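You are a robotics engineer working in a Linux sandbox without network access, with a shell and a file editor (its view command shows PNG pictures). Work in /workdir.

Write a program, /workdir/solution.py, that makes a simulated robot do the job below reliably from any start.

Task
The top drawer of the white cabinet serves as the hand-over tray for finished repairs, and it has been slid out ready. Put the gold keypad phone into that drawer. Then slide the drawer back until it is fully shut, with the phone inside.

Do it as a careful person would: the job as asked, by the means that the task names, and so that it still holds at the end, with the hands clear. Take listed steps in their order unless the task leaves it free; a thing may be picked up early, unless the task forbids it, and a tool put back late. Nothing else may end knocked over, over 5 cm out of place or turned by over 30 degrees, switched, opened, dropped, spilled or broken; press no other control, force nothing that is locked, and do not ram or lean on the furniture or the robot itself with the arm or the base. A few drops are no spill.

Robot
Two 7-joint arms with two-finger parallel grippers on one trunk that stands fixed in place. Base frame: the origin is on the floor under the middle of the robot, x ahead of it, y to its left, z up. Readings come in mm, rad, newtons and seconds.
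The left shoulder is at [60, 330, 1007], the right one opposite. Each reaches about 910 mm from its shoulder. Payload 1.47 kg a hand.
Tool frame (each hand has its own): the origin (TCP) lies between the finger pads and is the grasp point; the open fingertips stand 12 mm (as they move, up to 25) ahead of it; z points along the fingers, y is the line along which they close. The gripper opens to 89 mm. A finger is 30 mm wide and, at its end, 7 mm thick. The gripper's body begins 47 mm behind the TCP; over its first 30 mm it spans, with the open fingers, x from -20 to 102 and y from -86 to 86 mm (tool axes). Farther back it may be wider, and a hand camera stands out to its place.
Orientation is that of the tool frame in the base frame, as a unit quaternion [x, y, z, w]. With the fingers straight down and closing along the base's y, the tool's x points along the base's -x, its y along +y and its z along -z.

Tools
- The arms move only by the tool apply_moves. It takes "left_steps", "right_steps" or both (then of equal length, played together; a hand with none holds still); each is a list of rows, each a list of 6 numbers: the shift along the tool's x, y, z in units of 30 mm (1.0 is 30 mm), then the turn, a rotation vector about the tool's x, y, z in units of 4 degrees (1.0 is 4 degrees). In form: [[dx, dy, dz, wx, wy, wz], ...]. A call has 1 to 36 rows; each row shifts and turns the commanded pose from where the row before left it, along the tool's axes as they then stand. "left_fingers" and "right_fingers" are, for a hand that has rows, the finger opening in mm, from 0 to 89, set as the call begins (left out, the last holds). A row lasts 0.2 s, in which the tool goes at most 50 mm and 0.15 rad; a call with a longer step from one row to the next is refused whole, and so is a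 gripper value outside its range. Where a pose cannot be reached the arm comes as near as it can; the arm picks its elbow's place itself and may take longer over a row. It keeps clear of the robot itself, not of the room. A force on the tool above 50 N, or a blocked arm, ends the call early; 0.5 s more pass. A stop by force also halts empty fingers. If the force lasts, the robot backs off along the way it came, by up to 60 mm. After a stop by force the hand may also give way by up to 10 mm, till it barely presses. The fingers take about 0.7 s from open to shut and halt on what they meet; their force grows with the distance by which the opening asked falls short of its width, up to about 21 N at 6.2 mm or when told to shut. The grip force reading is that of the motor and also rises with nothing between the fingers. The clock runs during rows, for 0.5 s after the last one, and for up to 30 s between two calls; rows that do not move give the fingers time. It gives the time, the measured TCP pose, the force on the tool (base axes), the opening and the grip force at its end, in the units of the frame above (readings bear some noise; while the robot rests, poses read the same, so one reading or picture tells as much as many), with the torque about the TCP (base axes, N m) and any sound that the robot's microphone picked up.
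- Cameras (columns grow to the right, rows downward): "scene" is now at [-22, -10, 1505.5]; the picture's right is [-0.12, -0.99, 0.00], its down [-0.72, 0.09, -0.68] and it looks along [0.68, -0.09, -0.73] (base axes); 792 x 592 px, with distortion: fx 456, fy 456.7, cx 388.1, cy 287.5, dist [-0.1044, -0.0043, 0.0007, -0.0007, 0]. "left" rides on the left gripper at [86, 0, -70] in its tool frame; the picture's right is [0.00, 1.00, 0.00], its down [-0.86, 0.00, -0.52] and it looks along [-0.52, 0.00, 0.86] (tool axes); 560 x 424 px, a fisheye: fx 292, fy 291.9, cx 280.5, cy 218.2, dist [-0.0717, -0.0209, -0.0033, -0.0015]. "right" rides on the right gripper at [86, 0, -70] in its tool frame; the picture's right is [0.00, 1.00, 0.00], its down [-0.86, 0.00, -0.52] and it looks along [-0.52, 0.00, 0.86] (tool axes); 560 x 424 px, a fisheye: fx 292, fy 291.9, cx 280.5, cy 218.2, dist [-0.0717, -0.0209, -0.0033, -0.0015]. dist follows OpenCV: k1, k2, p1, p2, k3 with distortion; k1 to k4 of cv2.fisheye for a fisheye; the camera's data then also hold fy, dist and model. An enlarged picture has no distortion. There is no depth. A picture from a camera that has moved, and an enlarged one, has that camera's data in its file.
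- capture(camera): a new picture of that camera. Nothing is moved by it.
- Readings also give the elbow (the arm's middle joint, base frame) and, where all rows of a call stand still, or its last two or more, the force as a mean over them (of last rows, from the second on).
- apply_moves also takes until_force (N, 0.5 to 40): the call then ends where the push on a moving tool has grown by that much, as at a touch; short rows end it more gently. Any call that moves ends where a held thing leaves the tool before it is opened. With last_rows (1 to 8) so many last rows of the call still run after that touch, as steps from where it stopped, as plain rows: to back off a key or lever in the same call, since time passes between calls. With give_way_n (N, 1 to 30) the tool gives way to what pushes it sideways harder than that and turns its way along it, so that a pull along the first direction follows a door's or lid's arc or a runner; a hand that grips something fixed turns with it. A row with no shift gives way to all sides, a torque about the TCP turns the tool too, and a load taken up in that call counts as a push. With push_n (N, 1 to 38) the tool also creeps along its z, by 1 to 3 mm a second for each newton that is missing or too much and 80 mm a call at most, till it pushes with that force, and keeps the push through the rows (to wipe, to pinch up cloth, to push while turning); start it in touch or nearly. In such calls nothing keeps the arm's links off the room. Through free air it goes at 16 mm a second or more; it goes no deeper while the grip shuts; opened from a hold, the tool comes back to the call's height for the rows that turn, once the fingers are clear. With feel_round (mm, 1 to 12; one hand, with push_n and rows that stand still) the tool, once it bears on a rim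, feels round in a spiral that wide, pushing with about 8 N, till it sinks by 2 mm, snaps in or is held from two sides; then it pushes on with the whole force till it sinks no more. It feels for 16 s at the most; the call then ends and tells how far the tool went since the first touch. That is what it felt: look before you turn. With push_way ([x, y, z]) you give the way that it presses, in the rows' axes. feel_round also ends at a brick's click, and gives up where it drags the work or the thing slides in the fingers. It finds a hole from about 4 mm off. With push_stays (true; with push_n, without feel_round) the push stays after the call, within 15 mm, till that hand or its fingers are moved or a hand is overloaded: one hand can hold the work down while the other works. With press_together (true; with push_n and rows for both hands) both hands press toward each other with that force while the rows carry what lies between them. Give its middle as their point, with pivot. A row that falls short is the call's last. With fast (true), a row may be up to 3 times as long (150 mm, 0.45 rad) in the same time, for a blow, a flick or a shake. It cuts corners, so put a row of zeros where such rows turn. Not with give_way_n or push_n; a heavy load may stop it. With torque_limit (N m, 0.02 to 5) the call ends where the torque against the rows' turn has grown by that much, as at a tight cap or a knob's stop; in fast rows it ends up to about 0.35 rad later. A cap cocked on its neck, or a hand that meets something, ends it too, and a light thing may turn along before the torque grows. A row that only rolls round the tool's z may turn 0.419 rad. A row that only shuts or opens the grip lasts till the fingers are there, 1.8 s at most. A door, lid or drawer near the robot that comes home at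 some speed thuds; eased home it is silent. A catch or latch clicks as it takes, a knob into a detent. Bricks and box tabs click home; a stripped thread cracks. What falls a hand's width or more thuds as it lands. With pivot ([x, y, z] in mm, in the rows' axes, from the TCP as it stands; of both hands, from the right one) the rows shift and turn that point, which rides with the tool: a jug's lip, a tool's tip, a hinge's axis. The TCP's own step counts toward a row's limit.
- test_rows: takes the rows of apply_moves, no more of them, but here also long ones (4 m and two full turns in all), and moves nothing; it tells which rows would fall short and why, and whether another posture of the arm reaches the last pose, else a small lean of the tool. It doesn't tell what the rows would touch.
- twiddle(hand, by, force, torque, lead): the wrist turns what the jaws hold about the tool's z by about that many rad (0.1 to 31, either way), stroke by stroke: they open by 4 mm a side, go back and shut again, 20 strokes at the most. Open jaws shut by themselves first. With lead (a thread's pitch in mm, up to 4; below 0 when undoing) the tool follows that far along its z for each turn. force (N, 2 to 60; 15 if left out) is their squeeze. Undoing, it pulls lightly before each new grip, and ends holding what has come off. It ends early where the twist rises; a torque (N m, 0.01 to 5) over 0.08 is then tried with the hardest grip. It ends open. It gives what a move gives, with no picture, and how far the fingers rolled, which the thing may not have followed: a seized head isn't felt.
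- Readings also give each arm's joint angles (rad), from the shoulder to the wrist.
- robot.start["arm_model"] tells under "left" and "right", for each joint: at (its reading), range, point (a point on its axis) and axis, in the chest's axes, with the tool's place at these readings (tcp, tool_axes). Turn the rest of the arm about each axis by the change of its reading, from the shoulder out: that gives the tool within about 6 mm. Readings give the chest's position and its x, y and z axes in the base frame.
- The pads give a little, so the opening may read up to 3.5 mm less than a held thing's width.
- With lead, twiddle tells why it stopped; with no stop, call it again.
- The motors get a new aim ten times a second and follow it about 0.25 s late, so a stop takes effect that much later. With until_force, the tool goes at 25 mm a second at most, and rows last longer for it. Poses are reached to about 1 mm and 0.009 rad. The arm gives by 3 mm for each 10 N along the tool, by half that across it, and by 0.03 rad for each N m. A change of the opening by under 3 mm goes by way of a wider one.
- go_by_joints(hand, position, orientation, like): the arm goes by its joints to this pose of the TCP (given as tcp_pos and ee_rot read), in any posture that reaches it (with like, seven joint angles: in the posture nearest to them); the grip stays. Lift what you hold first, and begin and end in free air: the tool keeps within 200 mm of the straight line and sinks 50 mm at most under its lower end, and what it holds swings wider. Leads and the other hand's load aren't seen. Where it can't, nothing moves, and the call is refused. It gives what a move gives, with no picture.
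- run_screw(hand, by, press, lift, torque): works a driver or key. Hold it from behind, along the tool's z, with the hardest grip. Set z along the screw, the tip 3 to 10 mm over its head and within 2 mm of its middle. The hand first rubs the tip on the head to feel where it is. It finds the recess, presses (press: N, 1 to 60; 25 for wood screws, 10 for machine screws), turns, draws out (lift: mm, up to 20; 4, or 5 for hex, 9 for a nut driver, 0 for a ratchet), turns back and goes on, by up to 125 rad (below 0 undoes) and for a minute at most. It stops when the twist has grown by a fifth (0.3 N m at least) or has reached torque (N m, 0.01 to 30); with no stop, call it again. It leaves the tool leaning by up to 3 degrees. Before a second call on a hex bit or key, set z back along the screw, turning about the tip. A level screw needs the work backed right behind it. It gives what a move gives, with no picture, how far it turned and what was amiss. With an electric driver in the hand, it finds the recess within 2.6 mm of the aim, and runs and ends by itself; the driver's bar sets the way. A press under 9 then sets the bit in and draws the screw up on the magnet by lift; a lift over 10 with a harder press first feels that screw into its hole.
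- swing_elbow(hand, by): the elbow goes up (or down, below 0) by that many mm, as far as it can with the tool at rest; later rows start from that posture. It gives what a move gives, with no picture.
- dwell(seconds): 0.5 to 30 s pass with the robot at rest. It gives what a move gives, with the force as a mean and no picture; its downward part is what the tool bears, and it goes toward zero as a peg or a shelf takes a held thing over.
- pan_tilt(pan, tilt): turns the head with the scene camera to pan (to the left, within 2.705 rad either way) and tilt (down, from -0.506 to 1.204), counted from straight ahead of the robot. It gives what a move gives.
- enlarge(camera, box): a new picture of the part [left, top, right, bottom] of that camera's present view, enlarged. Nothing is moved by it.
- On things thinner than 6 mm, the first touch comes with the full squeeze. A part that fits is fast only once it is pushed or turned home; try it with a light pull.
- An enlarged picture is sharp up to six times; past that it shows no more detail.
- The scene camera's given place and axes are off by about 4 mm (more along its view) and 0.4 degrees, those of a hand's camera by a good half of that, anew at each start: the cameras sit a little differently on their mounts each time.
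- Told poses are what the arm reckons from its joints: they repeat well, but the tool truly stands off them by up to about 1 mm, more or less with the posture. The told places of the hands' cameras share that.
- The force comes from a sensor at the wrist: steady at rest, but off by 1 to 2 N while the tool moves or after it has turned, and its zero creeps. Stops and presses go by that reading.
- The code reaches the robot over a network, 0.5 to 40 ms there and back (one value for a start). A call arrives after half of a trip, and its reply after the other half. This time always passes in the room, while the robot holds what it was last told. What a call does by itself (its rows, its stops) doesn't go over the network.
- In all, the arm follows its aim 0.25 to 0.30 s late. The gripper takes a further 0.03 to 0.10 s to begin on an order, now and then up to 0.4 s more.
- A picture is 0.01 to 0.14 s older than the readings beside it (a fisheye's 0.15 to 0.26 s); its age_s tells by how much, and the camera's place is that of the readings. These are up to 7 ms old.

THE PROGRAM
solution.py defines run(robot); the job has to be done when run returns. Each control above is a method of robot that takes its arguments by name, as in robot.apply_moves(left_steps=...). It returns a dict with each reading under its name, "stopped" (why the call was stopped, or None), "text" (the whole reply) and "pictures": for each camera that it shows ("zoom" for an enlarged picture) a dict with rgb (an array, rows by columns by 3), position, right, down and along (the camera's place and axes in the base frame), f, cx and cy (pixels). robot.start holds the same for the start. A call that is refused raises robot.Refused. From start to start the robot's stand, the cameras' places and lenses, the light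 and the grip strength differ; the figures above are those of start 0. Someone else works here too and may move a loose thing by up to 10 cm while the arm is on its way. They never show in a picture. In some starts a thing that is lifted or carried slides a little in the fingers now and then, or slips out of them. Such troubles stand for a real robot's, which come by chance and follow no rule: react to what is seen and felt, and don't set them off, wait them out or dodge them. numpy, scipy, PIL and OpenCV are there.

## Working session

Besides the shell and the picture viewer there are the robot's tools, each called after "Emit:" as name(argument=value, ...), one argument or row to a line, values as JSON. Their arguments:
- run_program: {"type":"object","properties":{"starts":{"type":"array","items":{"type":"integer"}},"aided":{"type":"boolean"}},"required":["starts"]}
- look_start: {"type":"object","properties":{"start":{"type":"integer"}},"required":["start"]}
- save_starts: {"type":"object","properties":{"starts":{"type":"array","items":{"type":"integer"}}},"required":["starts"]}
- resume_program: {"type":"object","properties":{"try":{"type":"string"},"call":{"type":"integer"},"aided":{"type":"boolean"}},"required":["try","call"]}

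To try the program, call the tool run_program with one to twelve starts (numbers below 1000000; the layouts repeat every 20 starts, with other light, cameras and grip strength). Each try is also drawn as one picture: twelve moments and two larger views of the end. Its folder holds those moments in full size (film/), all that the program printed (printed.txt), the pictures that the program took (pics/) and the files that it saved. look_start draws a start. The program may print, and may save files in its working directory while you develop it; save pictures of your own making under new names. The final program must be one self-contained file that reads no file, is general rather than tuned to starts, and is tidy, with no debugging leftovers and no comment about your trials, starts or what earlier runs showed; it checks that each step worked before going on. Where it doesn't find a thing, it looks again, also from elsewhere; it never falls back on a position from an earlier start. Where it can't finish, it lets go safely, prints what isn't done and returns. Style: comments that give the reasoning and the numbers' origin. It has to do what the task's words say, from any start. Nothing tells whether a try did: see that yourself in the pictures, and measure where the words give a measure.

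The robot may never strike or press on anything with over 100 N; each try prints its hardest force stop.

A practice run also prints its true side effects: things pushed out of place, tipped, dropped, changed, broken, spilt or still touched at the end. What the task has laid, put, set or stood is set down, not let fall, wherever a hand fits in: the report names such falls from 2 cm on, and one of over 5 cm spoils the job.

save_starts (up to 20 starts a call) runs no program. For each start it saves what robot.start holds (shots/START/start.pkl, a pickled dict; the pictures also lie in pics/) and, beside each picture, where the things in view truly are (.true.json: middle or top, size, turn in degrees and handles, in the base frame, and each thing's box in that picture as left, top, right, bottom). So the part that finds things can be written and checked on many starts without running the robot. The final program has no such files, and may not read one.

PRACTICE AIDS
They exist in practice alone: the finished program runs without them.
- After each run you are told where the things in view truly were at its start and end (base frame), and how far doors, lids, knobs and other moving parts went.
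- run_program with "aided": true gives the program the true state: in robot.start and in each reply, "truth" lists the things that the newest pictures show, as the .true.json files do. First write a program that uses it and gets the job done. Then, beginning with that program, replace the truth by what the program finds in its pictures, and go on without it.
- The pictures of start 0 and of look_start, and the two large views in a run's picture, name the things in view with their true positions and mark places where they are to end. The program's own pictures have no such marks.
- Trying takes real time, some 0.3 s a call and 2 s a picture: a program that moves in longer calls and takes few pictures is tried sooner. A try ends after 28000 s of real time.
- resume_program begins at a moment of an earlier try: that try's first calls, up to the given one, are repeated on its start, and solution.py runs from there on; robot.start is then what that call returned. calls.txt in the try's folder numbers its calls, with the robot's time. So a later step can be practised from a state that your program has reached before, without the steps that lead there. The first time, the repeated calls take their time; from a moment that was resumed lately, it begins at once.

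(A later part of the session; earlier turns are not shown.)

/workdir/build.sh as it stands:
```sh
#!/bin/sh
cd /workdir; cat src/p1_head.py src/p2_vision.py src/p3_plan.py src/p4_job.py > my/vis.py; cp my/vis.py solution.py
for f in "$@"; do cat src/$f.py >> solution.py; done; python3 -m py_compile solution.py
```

Emit:
run_program(
  starts=[0,9,13],
)

```text
start 0: the program ran to its end; ended at 98 s after 59 calls; force stops 0; side effects: none; picture: runs/012_start0/film.png
truly, at the start (base frame, mm): gold keypad phone middle [788.0, 10.0, 876.0], turned -90.0 degrees; top spares cabinet drawer inside top [736.0, 40.0, 728.0], turned -90.0 degrees; top spares cabinet drawer middle [672.0, 40.0, 744.0], slid to 200.0 (shut 0.0, open 445.0); parcel scale tare button middle [714.0, 175.0, 889.0], slid to -0.0 (shut 0.0, open 2.0); nylon pry stick middle [576.0, 160.0, 731.0], turned -82.0 degrees; insulating tape middle [600.0, -120.0, 738.0], turned -90.0 degrees; marker pen middle [650.0, 160.0, 737.0], turned -85.0 degrees; yellow dead cell tub middle [760.0, -175.0, 900.0], turned -90.0 degrees; parcel scale middle [800.0, 230.0, 879.0], turned -90.0 degrees
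truly, at the end (base frame, mm): gold keypad phone middle [810.0, 13.0, 734.0], turned -137.0 degrees; top spares cabinet drawer middle [872.0, 40.0, 744.0], slid to -0.0 (shut 0.0, open 445.0); phone hash key middle [766.0, 39.0, 740.0], slid to -0.0 (shut 0.0, open 1.0); parcel scale tare button middle [714.0, 175.0, 889.0], slid to -0.0 (shut 0.0, open 2.0); phone nine key middle [772.0, 33.0, 740.0], slid to -0.0 (shut 0.0, open 1.0); phone zero key middle [776.0, 49.0, 740.0], slid to -0.0 (shut 0.0, open 1.0); phone six key middle [778.0, 26.0, 740.0], slid to -0.0 (shut 0.0, open 1.0); phone eight key middle [783.0, 43.0, 740.0], slid to -0.0 (shut 0.0, open 1.0); phone three key middle [785.0, 19.0, 740.0], slid to -0.0 (shut 0.0, open 1.0); phone star key middle [787.0, 59.0, 740.0], slid to -0.0 (shut 0.0, open 1.0); phone five key middle [789.0, 36.0, 740.0], slid to -0.0 (shut 0.0, open 1.0); phone seven key middle [793.0, 52.0, 740.0], slid to -0.0 (shut 0.0, open 1.0); phone end key middle [793.0, 10.0, 740.0], slid to -0.0 (shut 0.0, open 1.0); phone two key middle [795.0, 29.0, 740.0], slid to -0.0 (shut 0.0, open 1.0); phone four key middle [800.0, 46.0, 740.0], slid to -0.0 (shut 0.0, open 1.0); phone ok key middle [804.0, 20.0, 740.0], slid to -0.0 (shut 0.0, open 1.0)
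truly, parts that move: top spares cabinet drawer slides from 0 (shut) to 445 (open) mm: 200 at the start, -0 to 200 on the way, -0 at the end; parcel scale tare button slides from 0 (shut) to 2 (open) mm: -0 at the start, -0 to -0 on the way, -0 at the end; phone zero key slides from 0 (shut) to 1 (open) mm: -0 at the start, -0 to -0 on the way, -0 at the end; phone star key slides from 0 (shut) to 1 (open) mm: -0 at the start, -0 to -0 on the way, -0 at the end; phone hash key slides from 0 (shut) to 1 (open) mm: -0 at the start, -0 to -0 on the way, -0 at the end; phone eight key slides from 0 (shut) to 1 (open) mm: -0 at the start, -0 to -0 on the way, -0 at the end; phone seven key slides from 0 (shut) to 1 (open) mm: -0 at the start, -0 to -0 on the way, -0 at the end; phone nine key slides from 0 (shut) to 1 (open) mm: -0 at the start, -0 to -0 on the way, -0 at the end
The phone lies in the top drawer, and the drawer is shut.

start 9: the program ran to its end; ended at 97 s after 60 calls; force stops 0; side effects: none; picture: runs/012_start9/film.png
truly, at the start (base frame, mm): gold keypad phone middle [788.0, 10.0, 876.0], turned -90.0 degrees; top spares cabinet drawer inside top [736.0, 40.0, 728.0], turned -90.0 degrees; top spares cabinet drawer middle [672.0, 40.0, 744.0], slid to 200.0 (shut 0.0, open 445.0); parcel scale tare button middle [714.0, 175.0, 889.0], slid to -0.0 (shut 0.0, open 2.0); nylon pry stick middle [576.0, 160.0, 731.0], turned -82.0 degrees; marker pen middle [650.0, 160.0, 737.0], turned -85.0 degrees; parcel scale middle [800.0, 230.0, 879.0], turned -90.0 degrees; phone end key middle [779.0, -5.0, 882.0], slid to -0.0 (shut 0.0, open 1.0)
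truly, at the end (base frame, mm): gold keypad phone middle [812.0, -6.0, 734.0], turned -138.0 degrees; top spares cabinet drawer middle [872.0, 40.0, 744.0], slid to -0.0 (shut 0.0, open 445.0); parcel scale tare button middle [714.0, 175.0, 889.0], slid to -0.0 (shut 0.0, open 2.0); phone hash key middle [768.0, 21.0, 740.0], slid to -0.0 (shut 0.0, open 1.0); phone nine key middle [774.0, 14.0, 740.0], slid to -0.0 (shut 0.0, open 1.0); phone zero key middle [779.0, 31.0, 740.0], slid to -0.0 (shut 0.0, open 1.0); phone six key middle [781.0, 7.0, 740.0], slid to -0.0 (shut 0.0, open 1.0); phone eight key middle [785.0, 24.0, 740.0], slid to -0.0 (shut 0.0, open 1.0); phone star key middle [790.0, 41.0, 740.0], slid to -0.0 (shut 0.0, open 1.0); phone three key middle [787.0, 1.0, 740.0], slid to -0.0 (shut 0.0, open 1.0); phone five key middle [791.0, 17.0, 740.0], slid to -0.0 (shut 0.0, open 1.0); phone seven key middle [796.0, 34.0, 740.0], slid to -0.0 (shut 0.0, open 1.0); phone two key middle [798.0, 10.0, 740.0], slid to -0.0 (shut 0.0, open 1.0); phone end key middle [795.0, -9.0, 740.0], slid to -0.0 (shut 0.0, open 1.0); phone four key middle [802.0, 27.0, 740.0], slid to -0.0 (shut 0.0, open 1.0); nylon pry stick middle [776.0, 160.0, 731.0], turned -82.0 degrees
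truly, parts that move: top spares cabinet drawer slides from 0 (shut) to 445 (open) mm: 200 at the start, -0 to 200 on the way, -0 at the end; parcel scale tare button slides from 0 (shut) to 2 (open) mm: -0 at the start, -0 to -0 on the way, -0 at the end; phone end key slides from 0 (shut) to 1 (open) mm: -0 at the start, -0 to -0 on the way, -0 at the end; phone zero key slides from 0 (shut) to 1 (open) mm: -0 at the start, -0 to -0 on the way, -0 at the end; phone hash key slides from 0 (shut) to 1 (open) mm: -0 at the start, -0 to -0 on the way, -0 at the end; phone star key slides from 0 (shut) to 1 (open) mm: -0 at the start, -0 to -0 on the way, -0 at the end; phone eight key slides from 0 (shut) to 1 (open) mm: -0 at the start, -0 to -0 on the way, -0 at the end; phone nine key slides from 0 (shut) to 1 (open) mm: -0 at the start, -0 to -0 on the way, -0 at the end
The phone lies in the top drawer, and the drawer is shut.

start 13: the program ran to its end; ended at 119 s after 77 calls; force stops 0; side effects: none; picture: runs/012_start13/film.png
truly, at the start (base frame, mm): gold keypad phone middle [738.0, -40.0, 876.0], turned -90.0 degrees; top spares cabinet drawer inside top [686.0, -10.0, 728.0], turned -90.0 degrees; top spares cabinet drawer middle [622.0, -10.0, 744.0], slid to 200.0 (shut 0.0, open 445.0); parcel scale tare button middle [664.0, 125.0, 889.0], slid to -0.0 (shut 0.0, open 2.0); nylon pry stick middle [526.0, 110.0, 731.0], turned -82.0 degrees; parcel scale middle [750.0, 180.0, 879.0], turned -90.0 degrees; marker pen middle [600.0, 110.0, 737.0], turned -85.0 degrees; yellow dead cell tub middle [710.0, -225.0, 900.0], turned -90.0 degrees; insulating tape middle [550.0, -170.0, 738.0], turned -90.0 degrees
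truly, at the end (base frame, mm): gold keypad phone middle [762.0, -40.0, 734.0], turned -42.0 degrees; top spares cabinet drawer middle [822.0, -10.0, 744.0], slid to 0.0 (shut 0.0, open 445.0); parcel scale tare button middle [664.0, 125.0, 889.0], slid to -0.0 (shut 0.0, open 2.0); phone star key middle [718.0, -67.0, 740.0], slid to -0.0 (shut 0.0, open 1.0); phone seven key middle [724.0, -60.0, 740.0], slid to -0.0 (shut 0.0, open 1.0); phone four key middle [731.0, -53.0, 740.0], slid to -0.0 (shut 0.0, open 1.0); phone zero key middle [729.0, -77.0, 740.0], slid to -0.0 (shut 0.0, open 1.0); phone one key middle [737.0, -47.0, 740.0], slid to -0.0 (shut 0.0, open 1.0); phone eight key middle [735.0, -70.0, 740.0], slid to -0.0 (shut 0.0, open 1.0); phone five key middle [741.0, -63.0, 740.0], slid to -0.0 (shut 0.0, open 1.0); phone call key middle [745.0, -37.0, 740.0], slid to -0.0 (shut 0.0, open 1.0); phone hash key middle [740.0, -87.0, 740.0], slid to -0.0 (shut 0.0, open 1.0); phone two key middle [748.0, -56.0, 740.0], slid to -0.0 (shut 0.0, open 1.0); phone nine key middle [746.0, -80.0, 740.0], slid to -0.0 (shut 0.0, open 1.0); nylon pry stick middle [726.0, 110.0, 731.0], turned -82.0 degrees; phone ok key middle [756.0, -47.0, 740.0], slid to -0.0 (shut 0.0, open 1.0)
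truly, parts that move: top spares cabinet drawer slides from 0 (shut) to 445 (open) mm: 200 at the start, -0 to 200 on the way, 0 at the end; parcel scale tare button slides from 0 (shut) to 2 (open) mm: -0 at the start, -0 to -0 on the way, -0 at the end; phone zero key slides from 0 (shut) to 1 (open) mm: -0 at the start, -0 to -0 on the way, -0 at the end; phone star key slides from 0 (shut) to 1 (open) mm: -0 at the start, -0 to -0 on the way, -0 at the end; phone hash key slides from 0 (shut) to 1 (open) mm: -0 at the start, -0 to -0 on the way, -0 at the end; phone eight key slides from 0 (shut) to 1 (open) mm: -0 at the start, -0 to -0 on the way, -0 at the end; phone seven key slides from 0 (shut) to 1 (open) mm: -0 at the start, -0 to -0 on the way, -0 at the end; phone nine key slides from 0 (shut) to 1 (open) mm: -0 at the start, -0 to -0 on the way, -0 at the end
Looking for the phone again: the phone has slipped out of the fingers.
The phone lies in the top drawer, and the drawer is shut.
```

View /workdir/runs/012_start13/film.png

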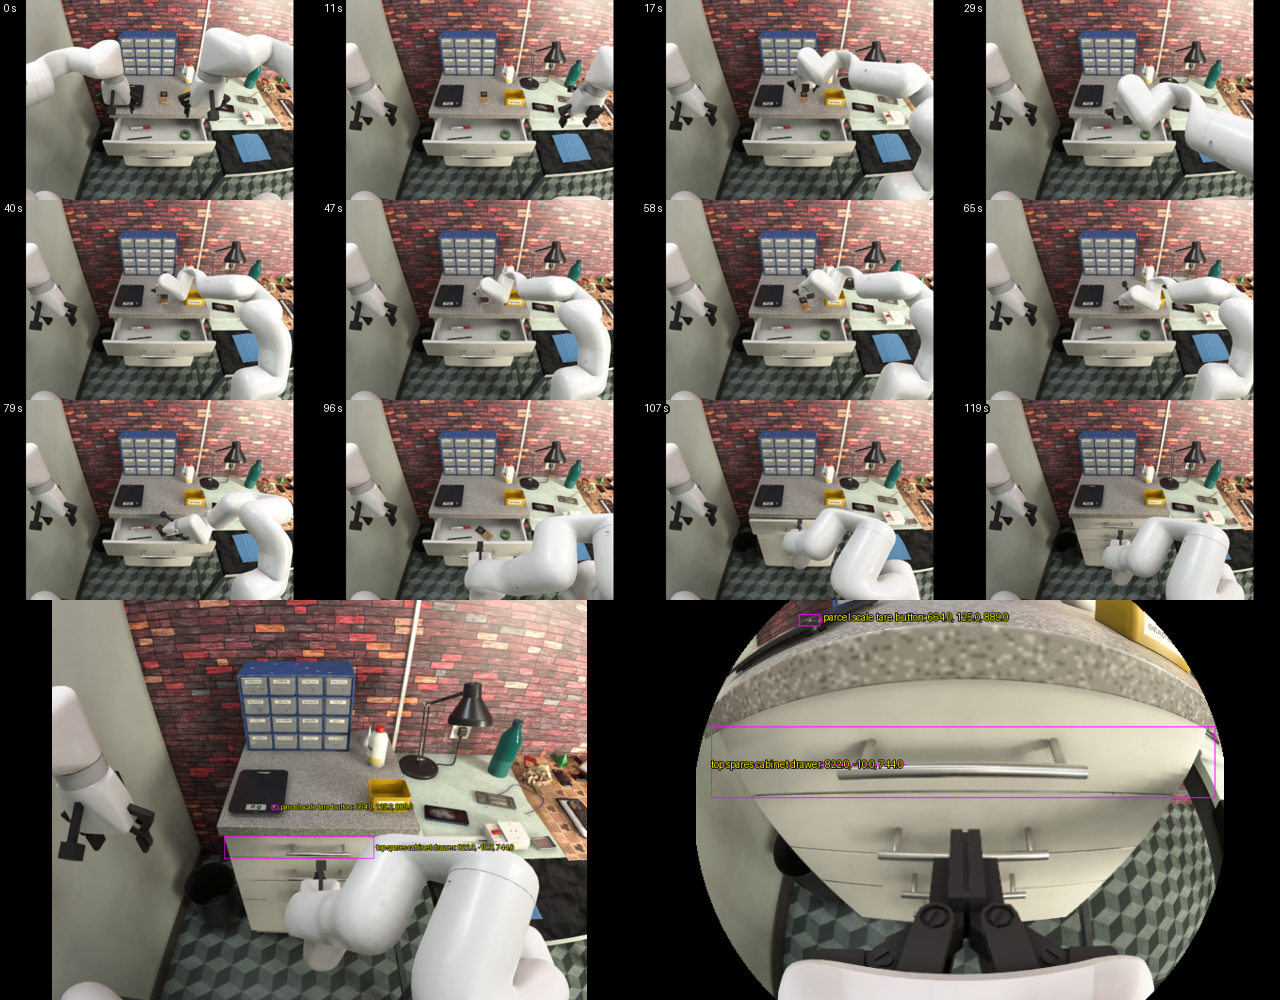

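```bash
cd /workdir && cut -c1-220 runs/012_start13/log.txt; cat src/shove.py src/cases.py my/sh.sh
```

```text
mv r 2.0 [ 329.9 -350.2 1106.9] -> [329.6, -350.9, 1106.7] {}  gap 88.8 F [0.3, -0.4, -0.4] el [-53.0, -485.0, 1234.1]  
mv l 4.0 [ 329.9  349.8 1106.9] -> [329.7, 350.5, 1107.4] {}  gap 88.8 F [0.6, 0.3, 0.1] el [-74.0, 434.1, 1251.9]  
find_phone_at_any_height Phone(xy=array([740.4, -35.7]), yaw=(360.27194465675683), base=(868.5936125742724), scale=1.0, score=1.0)
mv r 10.6 [ 329.6 -350.9 1106.7] -> [330.7, -349.9, 1106.6] {'fingers': 89}  gap 88.8 F [0.8, -0.6, 0.5] el [-85.1, -312.9, 1266.9]  
mv r 14.2 [ 522.   -35.7 1028.8] -> [521.9, -37.1, 1029.6] {'fingers': 89}  gap 88.8 F [1.2, -0.7, 0.3] el [94.0, -298.1, 1301.1]  
mv r 17.3 [ 622.   -35.7 1028.8] -> [621.4, -34.2, 1028.8] {'fingers': 89}  gap 88.8 F [0.9, -0.5, 0.2] el [193.1, -300.2, 1272.1]  
worktop_height 869.8248532071117
mv r 21.9 [ 637.6  -70.1 1029.8] -> [638.3, -70.4, 1029.4] {'fingers': 89}  gap 88.8 F [0.9, -0.3, 0.0] el [206.0, -355.0, 1265.2]  
camera_error [ 3.4 -1. ]
mv r 25.3 [ 569.7  -35.7 1030. ] -> [569.1, -35.9, 1029.6] {'fingers': 89}  gap 88.8 F [0.8, -0.7, 0.1] el [146.1, -304.9, 1291.0]  
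mv r 27.9 [ 429.7  -35.7 1030. ] -> [429.9, -35.6, 1030.3] {'fingers': 89}  gap 88.8 F [1.2, -0.5, 0.4] el [-3.0, -291.9, 1294.9]  
mv r 29.9 [ 359.7  -35.7 1030. ] -> [359.4, -36.0, 1029.7] {'fingers': 89}  gap 88.8 F [1.3, -0.5, 0.2] el [-67.0, -304.9, 1275.1]  
measure_cabinet Cabinet(yaw=(0.21063773334026337), top=(869.8248532071117), edge=(598.2735366891812), face=(427.1638118428305), right=(-310.99090255715737), left=(286.00909744284263))
mv r 33.8 [ 623.4  -36.1 1029.4] -> [624.2, -35.8, 1030.1] {'fingers': 89}  gap 88.8 F [1.1, -0.4, 0.1] el [198.9, -307.9, 1269.9]  
find_phone Phone(xy=array([737.5, -39.9]), yaw=(181.20561276038612), base=(869.8248532071117), scale=(0.9984529352583837), score=(0.9699816391188277))
choose_grip Grip(turn=180, tilt=40, back=0, opening=68)
mv r 36.6 [734.3 -40.  969. ] -> [734.3, -39.9, 969.7] {'fingers': 68}  gap 68.0 F [1.2, -0.2, 0.6] el [265.1, -297.9, 1220.0]  
find_phone Phone(xy=array([738.4, -40.2]), yaw=(179.4113376697842), base=(869.8248532071117), scale=(0.9708987682499967), score=(0.9200738206670808))
mv r 40.3 [735.1 -40.2 918. ] -> [735.6, -40.6, 918.1] {'until_force': 5.0}  gap 68.0 F [-0.2, -0.1, 0.6] el [277.2, -289.0, 1206.1]  
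find_phone Phone(xy=array([736. , -41.3]), yaw=(180.9687867794274), base=(869.8248532071117), scale=(1.0101212341627406), score=(0.9499635084603152))
mv r 44.3 [732.8 -41.3 878. ] -> [733.9, -40.5, 894.2] {'step': 3.0, 'until_force': 4.0} stopped in row 12 (right hand): the force on the tool changed by as much as gap 68.0 F [-0.4, 0.3, 0.7] el [282.9, -287.9, 1200.0] 
mv r 45.0 [732.8 -41.3 897.2] -> [732.5, -41.8, 896.7] {}  gap 68.0 F [0.0, -0.2, 0.0] el [281.0, -289.0, 1202.0]  
mv r 46.6 [732.5 -41.8 896.7] -> [732.7, -41.9, 896.9] {'fingers': 0}  gap 48.0 F [0.1, 0.1, -0.1] el [281.0, -290.1, 1202.1]  
mv r 49.0 [732.7 -41.9 912.9] -> [732.8, -42.0, 913.1] {'step': 8.0}  gap 48.0 F [-0.2, 0.4, -0.9] el [277.1, -292.1, 1206.9]  
mv r 51.3 [511.3 -41.1 913.2] -> [601.2, -42.1, 913.3] {'step': 20.0} stopped in row 9 (right hand): the held thing left the tool; the commanded  gap 0.0 F [0.3, -0.2, -0.8] el [204.0, -331.0, 1267.0]  
mv r 52.7 [601.2 -42.1 985. ] -> [601.1, -42.0, 984.9] {'step': 25.0}  gap 0.0 F [0.0, 0.2, -0.4] el [167.1, -342.9, 1284.9]  
mv r 54.3 [ 552.3  -41.4 1029.6] -> [552.3, -41.9, 1030.0] {'fingers': 89}  gap 88.8 F [0.2, 0.3, -0.1] el [127.2, -310.0, 1296.0]  
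find_phone Phone(xy=array([678.6, -39.8]), yaw=(194.6490017147315), base=(870.0111590295515), scale=(1.0075083334283843), score=(0.9977445108343388))
choose_grip Grip(turn=180, tilt=40, back=0, opening=68)
mv r 57.3 [675.5 -40.7 969.2] -> [675.7, -40.4, 968.8] {'fingers': 68}  gap 68.0 F [0.3, 0.4, -0.2] el [235.0, -339.1, 1247.9]  
find_phone Phone(xy=array([678. , -41.4]), yaw=(195.05607140621086), base=(870.0111590295515), scale=(1.0089758291658728), score=(0.9498369484188016))
mv r 61.1 [674.9 -42.2 918.2] -> [675.4, -42.3, 917.3] {'until_force': 5.0}  gap 68.0 F [0.0, 0.0, -0.3] el [251.9, -334.0, 1234.9]  
find_phone Phone(xy=array([677.7, -41.5]), yaw=(194.62493655358008), base=(870.0111590295515), scale=(1.0046274567166622), score=(0.9498528632000536))
mv r 65.0 [674.6 -42.3 878.2] -> [674.1, -42.3, 893.7] {'step': 3.0, 'until_force': 4.0} stopped in row 11 (right hand): the force on the tool changed by as much as gap 68.0 F [-0.2, 0.0, 0.8] el [261.0, -330.9, 1227.1] 
mv r 65.8 [674.6 -42.3 896.7] -> [674.9, -42.6, 896.5] {}  gap 68.0 F [0.2, 0.0, 0.1] el [259.9, -331.8, 1226.9]  
mv r 67.6 [674.9 -42.6 896.5] -> [674.9, -42.8, 896.9] {'fingers': 0}  gap 48.0 F [-0.6, -0.1, 0.7] el [260.2, -332.1, 1228.1]  
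mv r 69.9 [674.9 -42.8 912.9] -> [675.1, -43.2, 912.3] {'step': 8.0}  gap 48.0 F [-0.1, -0.1, -0.9] el [254.0, -333.0, 1233.0]  
mv r 72.3 [511.3 -45.1 912.7] -> [510.5, -44.9, 913.6] {'step': 20.0}  gap 48.0 F [0.0, -0.1, -0.5] el [179.0, -406.0, 1268.8]  
mv r 78.9 [557.3 -44.9 774.7] -> [558.2, -44.7, 775.0] {'until_force': 5.0}  gap 48.0 F [-0.1, 0.6, -1.1] el [263.8, -284.9, 1219.0]  
mv r 81.1 [557.3 -44.9 742.7] -> [558.5, -44.8, 758.2] {'step': 3.0, 'until_force': 4.0} stopped in row 8 (right hand): the force on the tool changed by as much as  gap 48.0 F [0.2, -0.4, -0.3] el [272.0, -274.9, 1208.9]
mv r 82.7 [557.3 -44.9 742.7] -> [558.7, -44.1, 756.8] {'step': 2.0, 'until_force': 8.0} stopped in row 5 (right hand): the force on the tool changed by as much as  gap 48.0 F [-0.2, 0.1, 0.4] el [273.0, -273.1, 1207.0] 
mv r 83.7 [558.7 -44.1 756.8] -> [558.2, -45.1, 756.4] {'fingers': 55.0}  gap 55.2 F [0.1, 0.1, 0.2] el [273.0, -273.1, 1207.0]  
mv r 88.7 [511.3 -45.1 912.7] -> [511.5, -44.5, 911.9] {'step': 12.0}  gap 55.2 F [-0.2, -0.1, -0.2] el [183.1, -409.1, 1266.2]  
mv r 90.0 [511.5 -44.5 984.5] -> [510.7, -44.3, 985.9] {'step': 25.0}  gap 55.2 F [-0.1, 0.0, 0.2] el [161.9, -459.0, 1254.8]  
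mv r 92.3 [ 464.5  -45.4 1029.7] -> [465.3, -46.2, 1029.3] {'fingers': 89}  gap 88.8 F [0.2, 0.1, 0.6] el [108.9, -381.0, 1296.0]  
find_phone None
phone_in_drawer True
mv r 96.2 [374.3 -11.1 863.5] -> [374.0, -11.1, 863.1] {'fingers': 0}  gap 0.0 F [0.1, -0.3, -0.1] el [68.1, -235.0, 1289.0]  
mv r 99.3 [374.3 -11.1 798.5] -> [374.1, -11.2, 797.9] {'until_force': 6.0}  gap 0.0 F [0.2, 0.3, 0.1] el [57.9, -166.8, 1256.0]  
mv r 109.1 [585.4 -10.3 798.5] -> [584.8, -10.3, 799.8] {'step': 5.0, 'until_force': 15.0}  gap 0.0 F [-2.2, 0.0, 0.2] el [147.0, -120.1, 1200.1]  
mv r 111.9 [620.4 -10.2 798.5] -> [600.1, -11.0, 798.9] {'step': 2.0, 'until_force': 10.0} stopped in row 11 (right hand): the force on the tool changed by as much as gap 0.0 F [-0.9, 0.1, 0.1] el [154.1, -117.1, 1192.9]
mv r 113.5 [620.4 -10.2 798.5] -> [600.1, -10.7, 798.9] {'step': 2.0, 'until_force': 15.0} stopped in row 5 (right hand): the force on the tool changed by as much as  gap 0.0 F [0.2, 0.1, 0.0] el [153.0, -116.1, 1192.1] 
mv r 114.9 [585.1 -10.3 798.5] -> [585.8, -10.0, 798.7] {'step': 5.0}  gap 0.0 F [0.3, 0.2, 0.2] el [145.0, -118.0, 1198.2]  
mv r 117.5 [605.1 -10.3 798.5] -> [600.2, -10.1, 798.1] {'step': 2.0, 'until_force': 4.0} stopped in row 10 (right hand): the force on the tool changed by as much as gap 0.0 F [-0.4, 0.0, 0.4] el [151.8, -114.9, 1190.8] 
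mv r 119.1 [480.2 -10.7 798.5] -> [480.2, -12.4, 799.1] {'step': 25.0}  gap 0.0 F [0.0, 0.1, -0.2] el [92.0, -139.1, 1233.1]  

# ---- practice-only: put the phone in awkward places, then let the job recover
class _Done(Exception): pass
def _true(job):
    t = {x['name']: x for x in job.robot.capture(camera='scene').get('truth', [])}
    return {k[:12]: (np.round(t[k]['centre']).tolist(), t[k].get('yaw')) for k in ('gold keypad phone', 'yellow dead cell tub', 'parcel scale') if k in t}
_stow = Job.stow_phone
def _stow2(self, expected):
    home = np.array(self.locate(expected)[0].xy); at = home
    lower = Job.lower
    for dx, dy, yaw in CASES:
        try:
            ph, sp = self.locate(at); arm = self.arm
            ph.yaw = wrapped(2 * ph.yaw) / 2
            g = Grip(0, 58, 44, 59) if dx > 25 or abs(dy) > 60 else Grip(0, 45, 0, 68)
            self.take_hold(g, ph)
            end = g.pose(Phone(home + (dx, dy), yaw, self.cabinet.top), PHONE_WIDTH)
            arm.move([raised(arm.pose, 2), raised(end, 2)], step=12.0)
            self.picked_at = end
        except Trouble as t:
            _log('SHOVE trouble', t); self.picked_at = self.arm.pose
        self.withdraw(); self.arm.move([self.view_of_worktop(home - (200, 0))])
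        _log('CASE', (dx, dy, yaw), _true(self))
        def stop(self, way): raise _Done()
        Job.lower = stop
        try:
            _stow(self, home); _log('RESULT in the drawer'); return
        except _Done:
            g = Grip(0, 40, 0, 68); back = g.pose(Phone(home - (30, 0), 0, self.cabinet.top), PHONE_WIDTH)
            tilt = np.degrees(np.arcsin(self.arm.pose[1][2, 0]))
            self.picked_at = (np.append(back[0][:2], self.picked_at[0][2]), attitude(0, tilt)); at = home - (30, 0)
            self.withdraw(); self.arm.move([self.view_of_worktop(home - (200, 0))])
            _log('RESULT ok', _true(self))
        finally:
            Job.lower = lower
    _stow(self, at)
Job.stow_phone = _stow2

CASES = [(-95, 0, 0), (0, 95, 0), (0, -85, 0), (95, 0, 0), (70, -70, 0), (70, 70, 10), (-60, 0, 45), (-60, 0, -60), (-50, -80, 15), (-50, 85, -15)]
for r in /workdir/runs/$1*; do echo $r; grep -E 'CASE|RESULT|SHOVE|choose_grip|LOOK|MOVED|CANNOT|ELBOW' $r/log.txt | sed "s/\.0\b//g; s/'gold keypad '/P/; s/, 'yellow dead .*//; s/, 'parcel scale.*//; s/choose_grip Grip//; s/RESULT ok.*/ok/; s/turn=//; s/tilt=//; s/back=//; s/opening=//" | cut -c1-220 | tr '\n' ' ' | sed 's/CASE/\nCASE/g'; echo; done
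```

```bash
cd /workdir && ./build.sh dbg shove cases
```

```text
(no output)
```

Emit:
run_program(
  starts=[20],
  aided=true,
)

```text
start 20: the program ran to its end; ended at 544 s after 442 calls; force stops 0; side effects: keypad phone on the floor; picture: runs/013_start20/film.png
truly, at the start (base frame, mm): gold keypad phone middle [788.0, 10.0, 876.0], turned -90.0 degrees; top spares cabinet drawer inside top [736.0, 40.0, 728.0], turned -90.0 degrees; top spares cabinet drawer middle [672.0, 40.0, 744.0], slid to 200.0 (shut 0.0, open 445.0); insulating tape middle [600.0, -120.0, 738.0], turned -90.0 degrees; yellow dead cell tub middle [760.0, -175.0, 900.0], turned -90.0 degrees; phone end key middle [779.0, -5.0, 882.0], slid to -0.0 (shut 0.0, open 1.0); parcel scale tare button middle [714.0, 175.0, 889.0], slid to -0.0 (shut 0.0, open 2.0); nylon pry stick middle [576.0, 160.0, 731.0], turned -82.0 degrees
truly, at the end (base frame, mm): gold keypad phone middle [695.0, 222.0, 6.0], turned 17.0 degrees; top spares cabinet drawer inside top [736.0, 40.0, 728.0], turned -90.0 degrees; top spares cabinet drawer middle [672.0, 40.0, 744.0], slid to 200.0 (shut 0.0, open 445.0); blue screen cloth middle [493.0, -492.0, 761.0], its own corners [[398.0, -405.0, 761.0], [405.0, -582.0, 761.0], [582.0, -576.0, 761.0], [576.0, -399.0, 761.0]], 100% lying open
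truly, parts that move: top spares cabinet drawer slides from 0 (shut) to 445 (open) mm: 200 at the start, 200 to 200 on the way, 200 at the end; phone end key slides from 0 (shut) to 1 (open) mm: -0 at the start, -0 to -0 on the way, -0 at the end; parcel scale tare button slides from 0 (shut) to 2 (open) mm: -0 at the start, -0 to -0 on the way, -0 at the end; phone zero key slides from 0 (shut) to 1 (open) mm: -0 at the start, -0 to -0 on the way, -0 at the end; phone star key slides from 0 (shut) to 1 (open) mm: -0 at the start, -0 to -0 on the way, -0 at the end; phone hash key slides from 0 (shut) to 1 (open) mm: -0 at the start, -0 to -0 on the way, -0 at the end; phone eight key slides from 0 (shut) to 1 (open) mm: -0 at the start, -0 to -0 on the way, -0 at the end; phone seven key slides from 0 (shut) to 1 (open) mm: -0 at the start, -0 to -0 on the way, -0 at the end
Looking for the phone again: the phone has slipped out of the fingers.
Looking for the phone again: the phone has slipped out of the fingers.
Not done: the phone is not in the drawer, and the drawer is not shut (the gold keypad phone is nowhere to be seen).
```

```bash
cd /workdir && sh my/sh.sh 013
```

```text
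/workdir/runs/013_start20

CASE (-95, 0, 0) {P: ([694, 9, 876], -91)} (0, 40, 0, 68) ok 
CASE (0, 95, 0) {P: ([790, 105, 876], -89)} (0, 58, 44, 68) (0, 40, 0, 68) ok ELBOW [198, 131.9, 1180.9] [227, 173, 1196.9] None 
CASE (0, -85, 0) {P: ([789, -75, 876], -89)} (0, 58, 44, 59) (0, 40, 0, 68) ok 
CASE (95, 0, 0) {P: ([879, 11, 876], -90) (0, 50, 12, 68) ELBOW [196.9, 138, 1189] [225, 193.1, 1214.2] None ok ELBOW [258.9, 153, 1138.7] [271.1, 171.9, 1144] None MOVED yellow dead cell tub [  6. -16.   0.] before 329.2 
CASE (70, -70, 0) {P: ([858, -60, 876], -88) ((-15), 50, 12, 74) (0, 40, 0, 68) (180, 40, 0, 68) (0, 40, 0, 68) ok 
CASE (70, 70, 10) {P: ([860, 79, 876], -80) (0, 40, 0, 68) ok ELBOW [243, 128, 1125] [243, 128, 1126.1] None 
CASE (-60, 0, 45) {P: ([469, 9, 1007], -90)} 
```

```bash
cd /workdir && n=$(grep -n 'CASE (70, 70' runs/013_start20/log.txt | cut -d: -f1); tail -n +$n runs/013_start20/log.txt | head -60 | sed 's/the force on the tool changed by as much as/TOUCH/; s/stopped in row//' | cut -c1-250
```

```text
CASE (70, 70, 10) {'gold keypad ': ([860.0, 79.0, 876.0], -80.0), 'yellow dead ': ([768.0, -198.0, 900.0], -90.0)}
mv l 450.2 [ 670.8    9.6 1030.1] -> [671.4, 8.7, 1029.3] {'fingers': 89}  gap 88.9 F [0.7, 0.1, 1.3] el [218.2, 247.2, 1246.1]  [([860.0, 79.0, 876.0], -80.0, 90)]
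find_phone Phone(xy=array([859.1,  77.9]), yaw=(9.628857057962437), base=(870.5111590295515), scale=(0.9863719413501613), score=(0.8997628272675936))
choose_grip Grip(turn=0, tilt=40, back=0, opening=68)
mv l 454.1 [845.8  75.6 969.7] -> [845.4, 75.0, 970.2] {'fingers': 68}  gap 67.9 F [0.8, 0.3, 0.6] el [314.2, 224.9, 1121.2]  [([860.0, 79.0, 876.0], -80.0, 90)]
find_phone Phone(xy=array([860.2,  78.2]), yaw=(9.854128510304447), base=(870.5111590295515), scale=(1.0004338004142408), score=(0.9984862164690425))
mv l 458.6 [857.   77.6 918.7] -> [857.7, 77.3, 918.0] {'until_force': 5.0}  gap 67.9 F [0.0, 0.1, 0.0] el [324.8, 224.0, 1093.1]  [([860.0, 79.0, 876.0], -80.0, 90)]
find_phone Phone(xy=array([859.6,  77.9]), yaw=(9.789139277283658), base=(870.5111590295515), scale=(1.0044068919689875), score=(0.9499490796740826))
mv l 462.5 [856.4  77.3 878.7] -> [857.1, 77.4, 894.5] {'step': 3.0, 'until_force': 4.0}  12 (left hand): TOUCH  gap 67.9 F [-0.1, -0.2, 0.6] el [325.0, 222.0, 1089.0]  [([860.0, 79.0, 876.0], -80.0, 90)]
mv l 463.4 [856.4  77.3 897.5] -> [855.7, 77.3, 897.7] {}  gap 67.9 F [-0.1, -0.1, 0.2] el [326.0, 222.1, 1086.1]  [([860.0, 79.0, 876.0], -80.0, 90)]
mv l 465.0 [855.7  77.3 897.7] -> [855.8, 77.2, 898.0] {'fingers': 0}  gap 48.0 F [-0.2, 0.1, 1.4] el [326.0, 223.1, 1086.2]  [([860.0, 78.0, 876.0], -81.0, 90)]
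mv l 467.2 [855.8  77.2 914. ] -> [856.2, 77.5, 913.5] {'step': 8.0}  gap 48.0 F [-0.1, 0.2, -0.7] el [325.0, 223.0, 1089.8]  [([861.0, 79.0, 888.0], -80.0, 94)]
mv l 470.9 [561.9  -1.5 913.5] -> [561.8, -1.2, 913.7] {'step': 20.0}  gap 48.0 F [0.2, -0.4, -0.9] el [205.9, 345.0, 1266.0]  [([565.0, -4.0, 888.0], -138.0, 95)]
mv l 473.6 [754.7   9.4 913.7] -> [754.9, 8.8, 914.3] {'step': 20.0}  gap 48.0 F [-0.1, -0.5, -1.0] el [260.1, 208.0, 1191.0]  [([759.0, 9.0, 889.0], -90.0, 95)]
mv l 475.4 [754.7   9.4 890. ] -> [754.5, 9.5, 904.9] {'step': 3.0, 'until_force': 4.0}  7 (left hand): TOUCH w gap 48.0 F [-0.3, -0.1, -0.7] el [262.1, 207.0, 1188.0]  [([759.0, 10.0, 880.0], -90.0, 91)]
mv l 476.4 [754.5   9.5 904.9] -> [754.6, 9.4, 905.4] {'fingers': 60.0}  gap 60.1 F [-0.1, -0.2, -0.2] el [262.1, 207.0, 1188.0]  [([759.0, 10.0, 876.0], -90.0, 90)]
mv l 477.7 [754.6   9.4 985.3] -> [754.0, 9.9, 985.2] {'step': 25.0}  gap 60.1 F [-0.1, 0.1, -0.2] el [248.1, 220.1, 1210.1]  [([759.0, 10.0, 876.0], -90.0, 90)]
mv l 480.2 [ 470.8    9.6 1029.9] -> [471.2, 9.8, 1029.6] {}  gap 60.1 F [0.2, 0.0, 0.6] el [77.9, 311.9, 1303.9]  [([759.0, 10.0, 876.0], -90.0, 90)]
RESULT ok {'gold keypad ': ([759.0, 10.0, 876.0], -90.0)}
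mv l 481.8 [ 640.8    9.6 1029.9] -> [641.9, 8.8, 1030.2] {'fingers': 89}  gap 88.9 F [0.7, -0.2, 0.5] el [188.1, 245.1, 1262.1]  [([759.0, 10.0, 876.0], -90.0, 90)]
find_phone Phone(xy=array([759.1,   9. ]), yaw=(-0.03647426761947384), base=(870.3111590295515), scale=(1.0074992285166176), score=(0.9913759743708619))
mv l 484.5 [753.5   9.1 969.3] -> [752.9, 7.6, 968.9] {'fingers': 68}  gap 67.9 F [-0.2, 0.0, 0.0] el [240.9, 210.2, 1211.2]  [([759.0, 10.0, 876.0], -90.0, 90)]
find_phone Phone(xy=array([758.4,   8.8]), yaw=(0.6038204655445272), base=(870.3111590295515), scale=(1.013521686192338), score=(0.9491362590043492))
mv l 488.1 [752.8   8.7 918.3] -> [753.2, 9.8, 918.7] {'until_force': 5.0}  gap 67.9 F [0.1, -0.1, 0.2] el [249.1, 197.0, 1195.1]  [([759.0, 10.0, 876.0], -90.0, 90)]
find_phone Phone(xy=array([758.3,   8.6]), yaw=(0.22802568399026735), base=(870.3111590295515), scale=(1.0076528701894611), score=(0.9496470878878643))
mv l 491.9 [752.7   8.6 878.3] -> [752.4, 7.9, 894.1] {'step': 3.0, 'until_force': 4.0}  11 (left hand): TOUCH  gap 67.9 F [0.0, 0.1, 0.8] el [253.1, 189.1, 1184.9]  [([759.0, 10.0, 876.0], -90.0, 90)]
mv l 492.6 [752.7   8.6 896.9] -> [753.5, 9.6, 897.3] {}  gap 67.9 F [0.2, 0.0, -0.2] el [252.9, 191.9, 1187.0]  [([759.0, 10.0, 876.0], -90.0, 90)]
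mv l 494.3 [753.5   9.6 897.3] -> [753.3, 9.3, 897.5] {'fingers': 0}  gap 48.0 F [0.4, -0.3, 1.8] el [252.9, 191.9, 1187.0]  [([760.0, 10.0, 876.0], -90.0, 90)]
mv l 496.6 [723.9   5.4 898.9] -> [723.7, 5.8, 898.1] {'step': 12.0}  gap 48.0 F [-0.1, -0.4, 0.1] el [255.9, 130.9, 1109.8]  [([728.0, 10.0, 876.0], -45.0, 90)]
mv l 498.3 [693.5 -24.1 985.1] -> [692.8, -24.3, 984.9] {'step': 25.0}  gap 48.0 F [0.0, -0.1, -0.8] el [243.0, 128.0, 1125.0]  [([697.0, -20.0, 963.0], -45.0, 90)]
ELBOW [243.0, 128.0, 1125.0] [243.0, 128.0, 1126.1] None
mv l 501.4 [ 470.8    9.6 1029.7] -> [471.1, 9.3, 1029.7] {}  gap 48.0 F [0.7, 0.1, -0.6] el [84.8, 318.1, 1302.9]  [([469.0, 9.0, 1007.0], -90.0, 70)]
CASE (-60, 0, 45) {'gold keypad ': ([469.0, 9.0, 1007.0], -90.0)}
mv l 504.0 [ 670.8    9.6 1029.7] -> [671.0, 9.6, 1032.1] {'fingers': 89}  gap 88.9 F [0.5, 0.0, 0.0] el [194.9, 213.0, 1245.1] thud, click, click, thud [([695.0, 222.0, 6.0], 17.0, 90)]
find_phone None
phone_in_drawer False
mv l 507.4 [ 515.1    9.9 1030.3] -> [516.0, 11.0, 1028.4] {'fingers': 89}  gap 88.9 F [0.5, 0.3, 0.3] el [103.0, 290.9, 1298.9]  [([695.0, 222.0, 6.0], 17.0, 90)]
find_phone None
phone_in_drawer False
mv l 509.8 [467.6  10.  973.4] -> [467.6, 9.5, 973.7] {'fingers': 89}  gap 88.9 F [0.1, 0.1, 0.2] el [85.9, 315.0, 1302.9]  [([695.0, 222.0, 6.0], 17.0, 90)]
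find_phone None
phone_in_drawer False
mv l 513.0 [ 671.1  159.5 1029.7] -> [671.8, 158.5, 1029.9] {'fingers': 89}  gap 88.9 F [0.1, -0.4, 0.3] el [163.8, 262.9, 1278.0]  [([695.0, 222.0, 6.0], 17.0, 90)]
find_phone None
phone_in_drawer False
mv l 515.8 [ 515.4  159.8 1030.3] -> [514.3, 160.1, 1030.4] {'fingers': 89}  gap 88.9 F [0.8, 0.3, 0.1] el [54.1, 371.9, 1302.0]  [([695.0, 222.0, 6.0], 17.0, 90)]
find_phone None
phone_in_drawer False
mv l 518.0 [467.9 159.9 973.4] -> [467.6, 159.9, 973.7] {'fingers': 89}  gap 88.9 F [0.5, 0.2, 0.0] el [19.1, 390.8, 1296.2]  [([695.0, 222.0, 6.0], 17.0, 90)]
find_phone None
phone_in_drawer False
mv l 522.5 [ 670.7  -80.5 1029.7] -> [669.1, -80.9, 1031.0] {'fingers': 89}  gap 88.9 F [0.3, 0.3, 0.3] el [229.0, 178.0, 1199.0]  [([695.0, 222.0, 6.0], 17.0, 90)]
find_phone None
phone_in_drawer False
mv l 526.0 [ 514.9  -80.2 1030.3] -> [515.6, -80.3, 1029.3] {'fingers': 89}  gap 88.9 F [0.3, 0.0, 0.4] el [133.1, 235.1, 1280.1]  [([695.0, 222.0, 6.0], 17.0, 90)]
find_phone None
phone_in_drawer False
mv l 528.3 [467.4 -80.1 973.4] -> [467.5, -80.2, 973.0] {'fingers': 89}  gap 88.9 F [0.1, 0.2, -0.2] el [110.2, 253.1, 1290.1]  [([695.0, 222.0, 6.0], 17.0, 90)]
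find_phone None
phone_in_drawer False
```

```bash
cd /workdir && grep -n -E ' 49[0-9]\.| 50[0-4]\.' runs/013_start20/calls.txt | cut -c1-260 | head -20; head -3 runs/013_start20/calls.txt | cut -c1-300; grep -h -B2 -A1 'left the tool' runs/*/log.txt | sed 's/stopped in row//' | cut -c1-200 | head -70
```

```text
385:385 491.9 s apply_moves
386:386 492.6 s apply_moves
387:387 494.3 s apply_moves
388:388 496.6 s apply_moves
389:389 498.3 s apply_moves
390:390 499.1 s swing_elbow
391:391 501.4 s apply_moves
392:392 501.4 s capture
393:393 501.5 s test_rows
394:394 504.0 s apply_moves
1 2.2 s apply_moves
2 4.7 s apply_moves
3 4.7 s capture
right [734. -40. 913.] -> [734.0, -39.8, 913.8] None 23.1 [0.1, -0.2, -1.3] [0.02, -0.05, 0.02] 48.0 19.6 [254.9, -245.1, 1215.0] [0.398, 0.62, 0.042, 1.569, -0.789, 0.417, 1.07] []
cap right [([738.0, -39.0, 892.0], -90.0, 90, [886.0, 898.0])]
right [532. -52. 913.] -> [625.7, -47.4, 912.9]  8 (right hand): the held thing left the tool; the commanded pose is now the measured one 25.3 [-0.3, -1.7, -0.9] [0.19, -0.11, 0.08] 0.0 14.7 [203.9, -
cap right [([703.0, -40.0, 876.0], -81.0, 90, [870.0, 882.0])]
--
left [734.  60. 914.] -> [733.1, 59.8, 911.8] None 22.1 [0.2, 0.1, -0.8] [-0.03, 0.01, -0.02] 48.0 27.4 [232.9, 212.8, 1219.0] [0.672, 0.609, -0.323, 1.662, -0.419, 0.283, 0.833] []
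cap left [([737.0, 60.0, 888.0], -90.0, 90, [882.0, 895.0])]
left [534.  48. 914.] -> [625.9, 56.5, 914.1]  7 (left hand): the held thing left the tool; the commanded pose is now the measured one 24.2 [0.3, 1.1, 0.9] [-0.07, 0.09, -0.07] 0.0 22.6 [195.0, 295.9,
cap left [([707.0, 56.0, 876.0], -99.0, 90, [870.0, 882.0])]
--
left [784.  10. 914.] -> [784.2, 10.9, 914.7] None 22.8 [0.0, 0.0, -0.5] [0.01, -0.05, 0.0] 47.9 0.1 [301.9, 249.9, 1161.0] [0.251, 0.859, 0.332, 1.204, -0.946, 0.621, 1.052] []
cap left [([788.0, 11.0, 876.0], -90.0, 90, [870.0, 883.0])]
left [584.  -2. 914.] -> [764.9, 9.7, 915.8]  3 (left hand): the held thing left the tool; the commanded pose is now the measured one 24.0 [-0.3, 0.1, 0.7] [0.0, 0.0, 0.0] 0.0 23.0 [292.0, 263.2, 1181
cap left [([787.0, 11.0, 876.0], -90.0, 90, [870.0, 882.0])]
--
left [784.  10. 913.] -> [784.0, 10.1, 911.9] None 24.0 [0.2, -0.3, -1.0] [0.03, 0.0, 0.02] 48.0 27.7 [281.0, 209.9, 1166.0] [0.515, 0.831, -0.091, 1.244, -0.52, 0.487, 0.869] []
cap left [([787.0, 9.0, 889.0], -91.0, 90, [883.0, 895.0])]
left [584.  -2. 913.] -> [644.0, 2.5, 913.7]  10 (left hand): the held thing left the tool; the commanded pose is now the measured one 26.5 [0.5, 0.7, -0.2] [-0.05, 0.02, -0.04] 0.0 21.4 [232.9, 303.1
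cap left [([721.0, 7.0, 876.0], -111.0, 90, [870.0, 882.0])]
--
passage -60.0 6.0
mv l 47.0 [782.7  11.5 913.5] -> [782.3, 11.3, 913.4] {'step': 8.0}  gap 49.1 F [0.1, 0.1, -0.8] el [291.0, 235.9, 1170.0]
mv l 49.0 [575.9   2.  913.2] -> [668.2, 6.3, 913.2] {'step': 20.0}  8 (left hand): the held thing left the tool; the commanded p gap 0.0 F [-1.1, 0.0, -0.8] el [245.0, 296.0, 1238.0]
mv l 50.3 [668.2   6.3 985. ] -> [668.6, 5.8, 984.9] {'step': 25.0}  gap 0.0 F [0.4, 0.3, -0.4] el [219.9, 310.1, 1257.2]
--
passage 60.0 6.0
mv r 148.7 [731.8 -40.4 914. ] -> [732.5, -40.2, 914.2] {'step': 8.0}  gap 48.0 F [0.2, 0.0, -0.4] el [195.0, -126.2, 1175.9]  
mv r 151.2 [524.6 -41.1 913.8] -> [573.3, -41.0, 914.2] {'step': 20.0}  10 (right hand): the held thing left the tool; the commanded gap 0.0 F [-0.6, 0.2, 0.4] el [146.0, -258.9, 1283.1]  
mv r 152.6 [573.3 -41.  985.6] -> [573.4, -40.0, 985.2] {'step': 25.0}  gap 0.0 F [-0.3, 0.3, -0.4] el [113.0, -285.9, 1297.1]  
--
passage -60.0 6.0
mv l 46.6 [731.4  60.9 913.7] -> [731.5, 60.8, 913.2] {'step': 8.0}  gap 48.4 F [-0.1, 0.0, -0.9] el [268.0, 293.0, 1217.0]  
mv l 48.7 [525.7  49.8 913.4] -> [608.6, 55.1, 912.1] {'step': 20.0}  8 (left hand): the held thing left the tool; the commanded p gap 0.0 F [-1.4, 0.5, -1.1] el [205.9, 335.9, 1266.0]  
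mv l 50.1 [608.6  55.1 985.2] -> [609.2, 53.3, 986.7] {'step': 25.0}  gap 0.0 F [0.1, 0.0, 0.1] el [172.0, 355.0, 1282.0]  
--
passage 52.0 9.5
mv r 519.2 [677.  -35.8 912.6] -> [676.9, -35.7, 912.3] {'step': 8.0}  gap 47.9 F [0.0, 0.5, -1.6] el [224.2, -107.9, 1118.9]  [([677.0, -36.0, 892.0], -148.0, 90)]
mv r 522.0 [526.5 -34.7 912.3] -> [593.8, -36.7, 912.8] {'step': 20.0}  12 (right hand): the held thing left the tool; the commanded gap 0.0 F [0.2, -1.0, 0.2] el [124.0, -196.1, 1265.0]  [([628.0, -3
mv r 523.5 [593.8 -36.7 984.1] -> [593.1, -34.5, 984.6] {'step': 25.0}  gap 0.0 F [-0.7, 0.1, -0.5] el [111.0, -237.7, 1286.0]  [([628.0, -36.0, 876.0], -112.0, 90)]
--
mv r 677.1 [687.1 -13.5 897. ] -> [687.2, -13.4, 897.3] {'fingers': 0}  gap 48.3 F [-0.2, -0.2, 0.1] el [227.8, -229.9, 1230.7]  [([690.0, -12.0, 876.0], -79.0, 90)]
passage 52.0 9.5
mv r 680.6 [687.2 -13.4 913.3] -> [686.8, -13.4, 913.4] {'step': 8.0}  3 (right hand): the held thing left the tool; the commanded  gap 0.0 F [-0.2, 0.1, -0.4] el [222.9, -235.0, 1236.9]  [([690.0, -1
mv r 682.0 [686.8 -13.4 984.8] -> [686.5, -13.2, 985.3] {'step': 25.0}  gap 0.0 F [0.5, -0.3, -0.2] el [204.0, -253.2, 1256.2]  [([690.0, -11.0, 876.0], -80.0, 90)]
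--
mv r 729.0 [705.  -38.8 896.5] -> [704.9, -38.9, 897.1] {'fingers': 0}  gap 48.3 F [0.3, -0.2, 0.0] el [218.0, -199.0, 1221.9]  [([707.0, -38.0, 876.0], -89.0, 90)]
passage 52.0 9.5
mv r 732.5 [704.9 -38.9 913.1] -> [704.9, -38.9, 912.6] {'step': 8.0}  3 (right hand): the held thing left the tool; the commanded  gap 0.0 F [0.1, 0.0, -0.5] el [214.2, -204.2, 1228.0]  [([707.0, -38
mv r 733.8 [704.9 -38.9 984.7] -> [704.7, -38.3, 984.8] {'step': 25.0}  gap 0.0 F [0.1, -0.3, -0.8] el [198.0, -223.0, 1248.0]  [([707.0, -38.0, 876.0], -91.0, 90)]
--
passage -52.0 9.6
mv l 77.6 [690.2   9.  913.6] -> [690.3, 9.0, 913.9] {'step': 8.0}  gap 48.0 F [0.4, 0.2, -0.4] el [241.0, 250.9, 1230.0]  [([697.0, 7.0, 876.0], -87.0, 90)]
mv l 78.7 [690.3   9.  985.6] -> [690.3, 9.7, 946.7] {'step': 25.0}  4 (left hand): the held thing left the tool; the commanded p gap 0.0 F [0.2, 0.5, 0.9] el [231.9, 255.8, 1239.1]  [([697.0, 7.0, 87
mv l 79.7 [690.3   9.7 985.6] -> [689.1, 7.6, 984.2] {'step': 25.0}  gap 0.0 F [0.3, -0.1, -0.2] el [221.8, 261.1, 1246.9]  [([697.0, 7.0, 876.0], -87.0, 90)]
--
mv r 124.0 [688.1  53.9 900.5] -> [687.3, 54.4, 900.3] {}  gap 73.4 F [0.4, -1.2, -0.4] el [233.0, -198.0, 1210.1]  [([739.0, 56.0, 876.0], -91.0, 90)]
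mv r 125.7 [687.3  54.4 900.3] -> [687.6, 54.4, 900.6] {'fingers': 0}  gap 50.0 F [-0.3, -0.4, -0.2] el [233.0, -198.0, 1210.1]  [([741.0, 56.0, 876.0], -92.0, 90)]
mv r 128.1 [647.  -27.9 903.6] -> [654.2, -14.7, 904.4] {'step': 12.0}  9 (right hand): the held thing left the tool; the commanded  gap 0.0 F [0.1, -0.5, 0.9] el [197.1, -208.8, 1242.0]  [([730.0, 13
mv r 129.6 [654.2 -14.7 984.7] -> [653.8, -13.8, 983.8] {'step': 25.0}  gap 0.0 F [-0.2, -0.4, -0.8] el [174.0, -250.1, 1270.2]  [([730.0, 13.0, 876.0], -92.0, 90)]
--
passage 52.0 12.4
mv r 462.2 [677.6 -43.  913.1] -> [677.4, -42.7, 913.1] {'step': 8.0}  gap 47.9 F [-0.2, -0.1, -0.3] el [196.2, -200.1, 1236.9]  [([678.0, -39.0, 892.0], -44.0, 90)]
mv r 464.7 [535.3 -43.2 913. ] -> [535.6, -43.9, 913.2] {'step': 20.0}  8 (right hand): the held thing left the tool; the commanded  gap 0.0 F [0.2, 0.2, 0.2] el [120.0, -269.0, 1292.2]  [([518.0, -43
mv r 466.4 [535.6 -43.9 984.8] -> [536.2, -44.2, 985.2] {'step': 25.0}  gap 0.0 F [-0.2, 0.1, 0.0] el [98.8, -319.0, 1302.0]  [([518.0, -43.0, 735.0], -123.0, 90)]
--
mv r 46.6 [732.5 -41.8 896.7] -> [732.7, -41.9, 896.9] {'fingers': 0}  gap 48.0 F [0.1, 0.1, -0.1] el [281.0, -290.1, 1202.1]  
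mv r 49.0 [732.7 -41.9 912.9] -> [732.8, -42.0, 913.1] {'step': 8.0}  gap 48.0 F [-0.2, 0.4, -0.9] el [277.1, -292.1, 1206.9]  
mv r 51.3 [511.3 -41.1 913.2] -> [601.2, -42.1, 913.3] {'step': 20.0}  9 (right hand): the held thing left the tool; the commanded  gap 0.0 F [0.3, -0.2, -0.8] el [204.0, -331.0, 1267.0]  
mv r 52.7 [601.2 -42.1 985. ] -> [601.1, -42.0, 984.9] {'step': 25.0}  gap 0.0 F [0.0, 0.2, -0.4] el [167.1, -342.9, 1284.9]  
--
```

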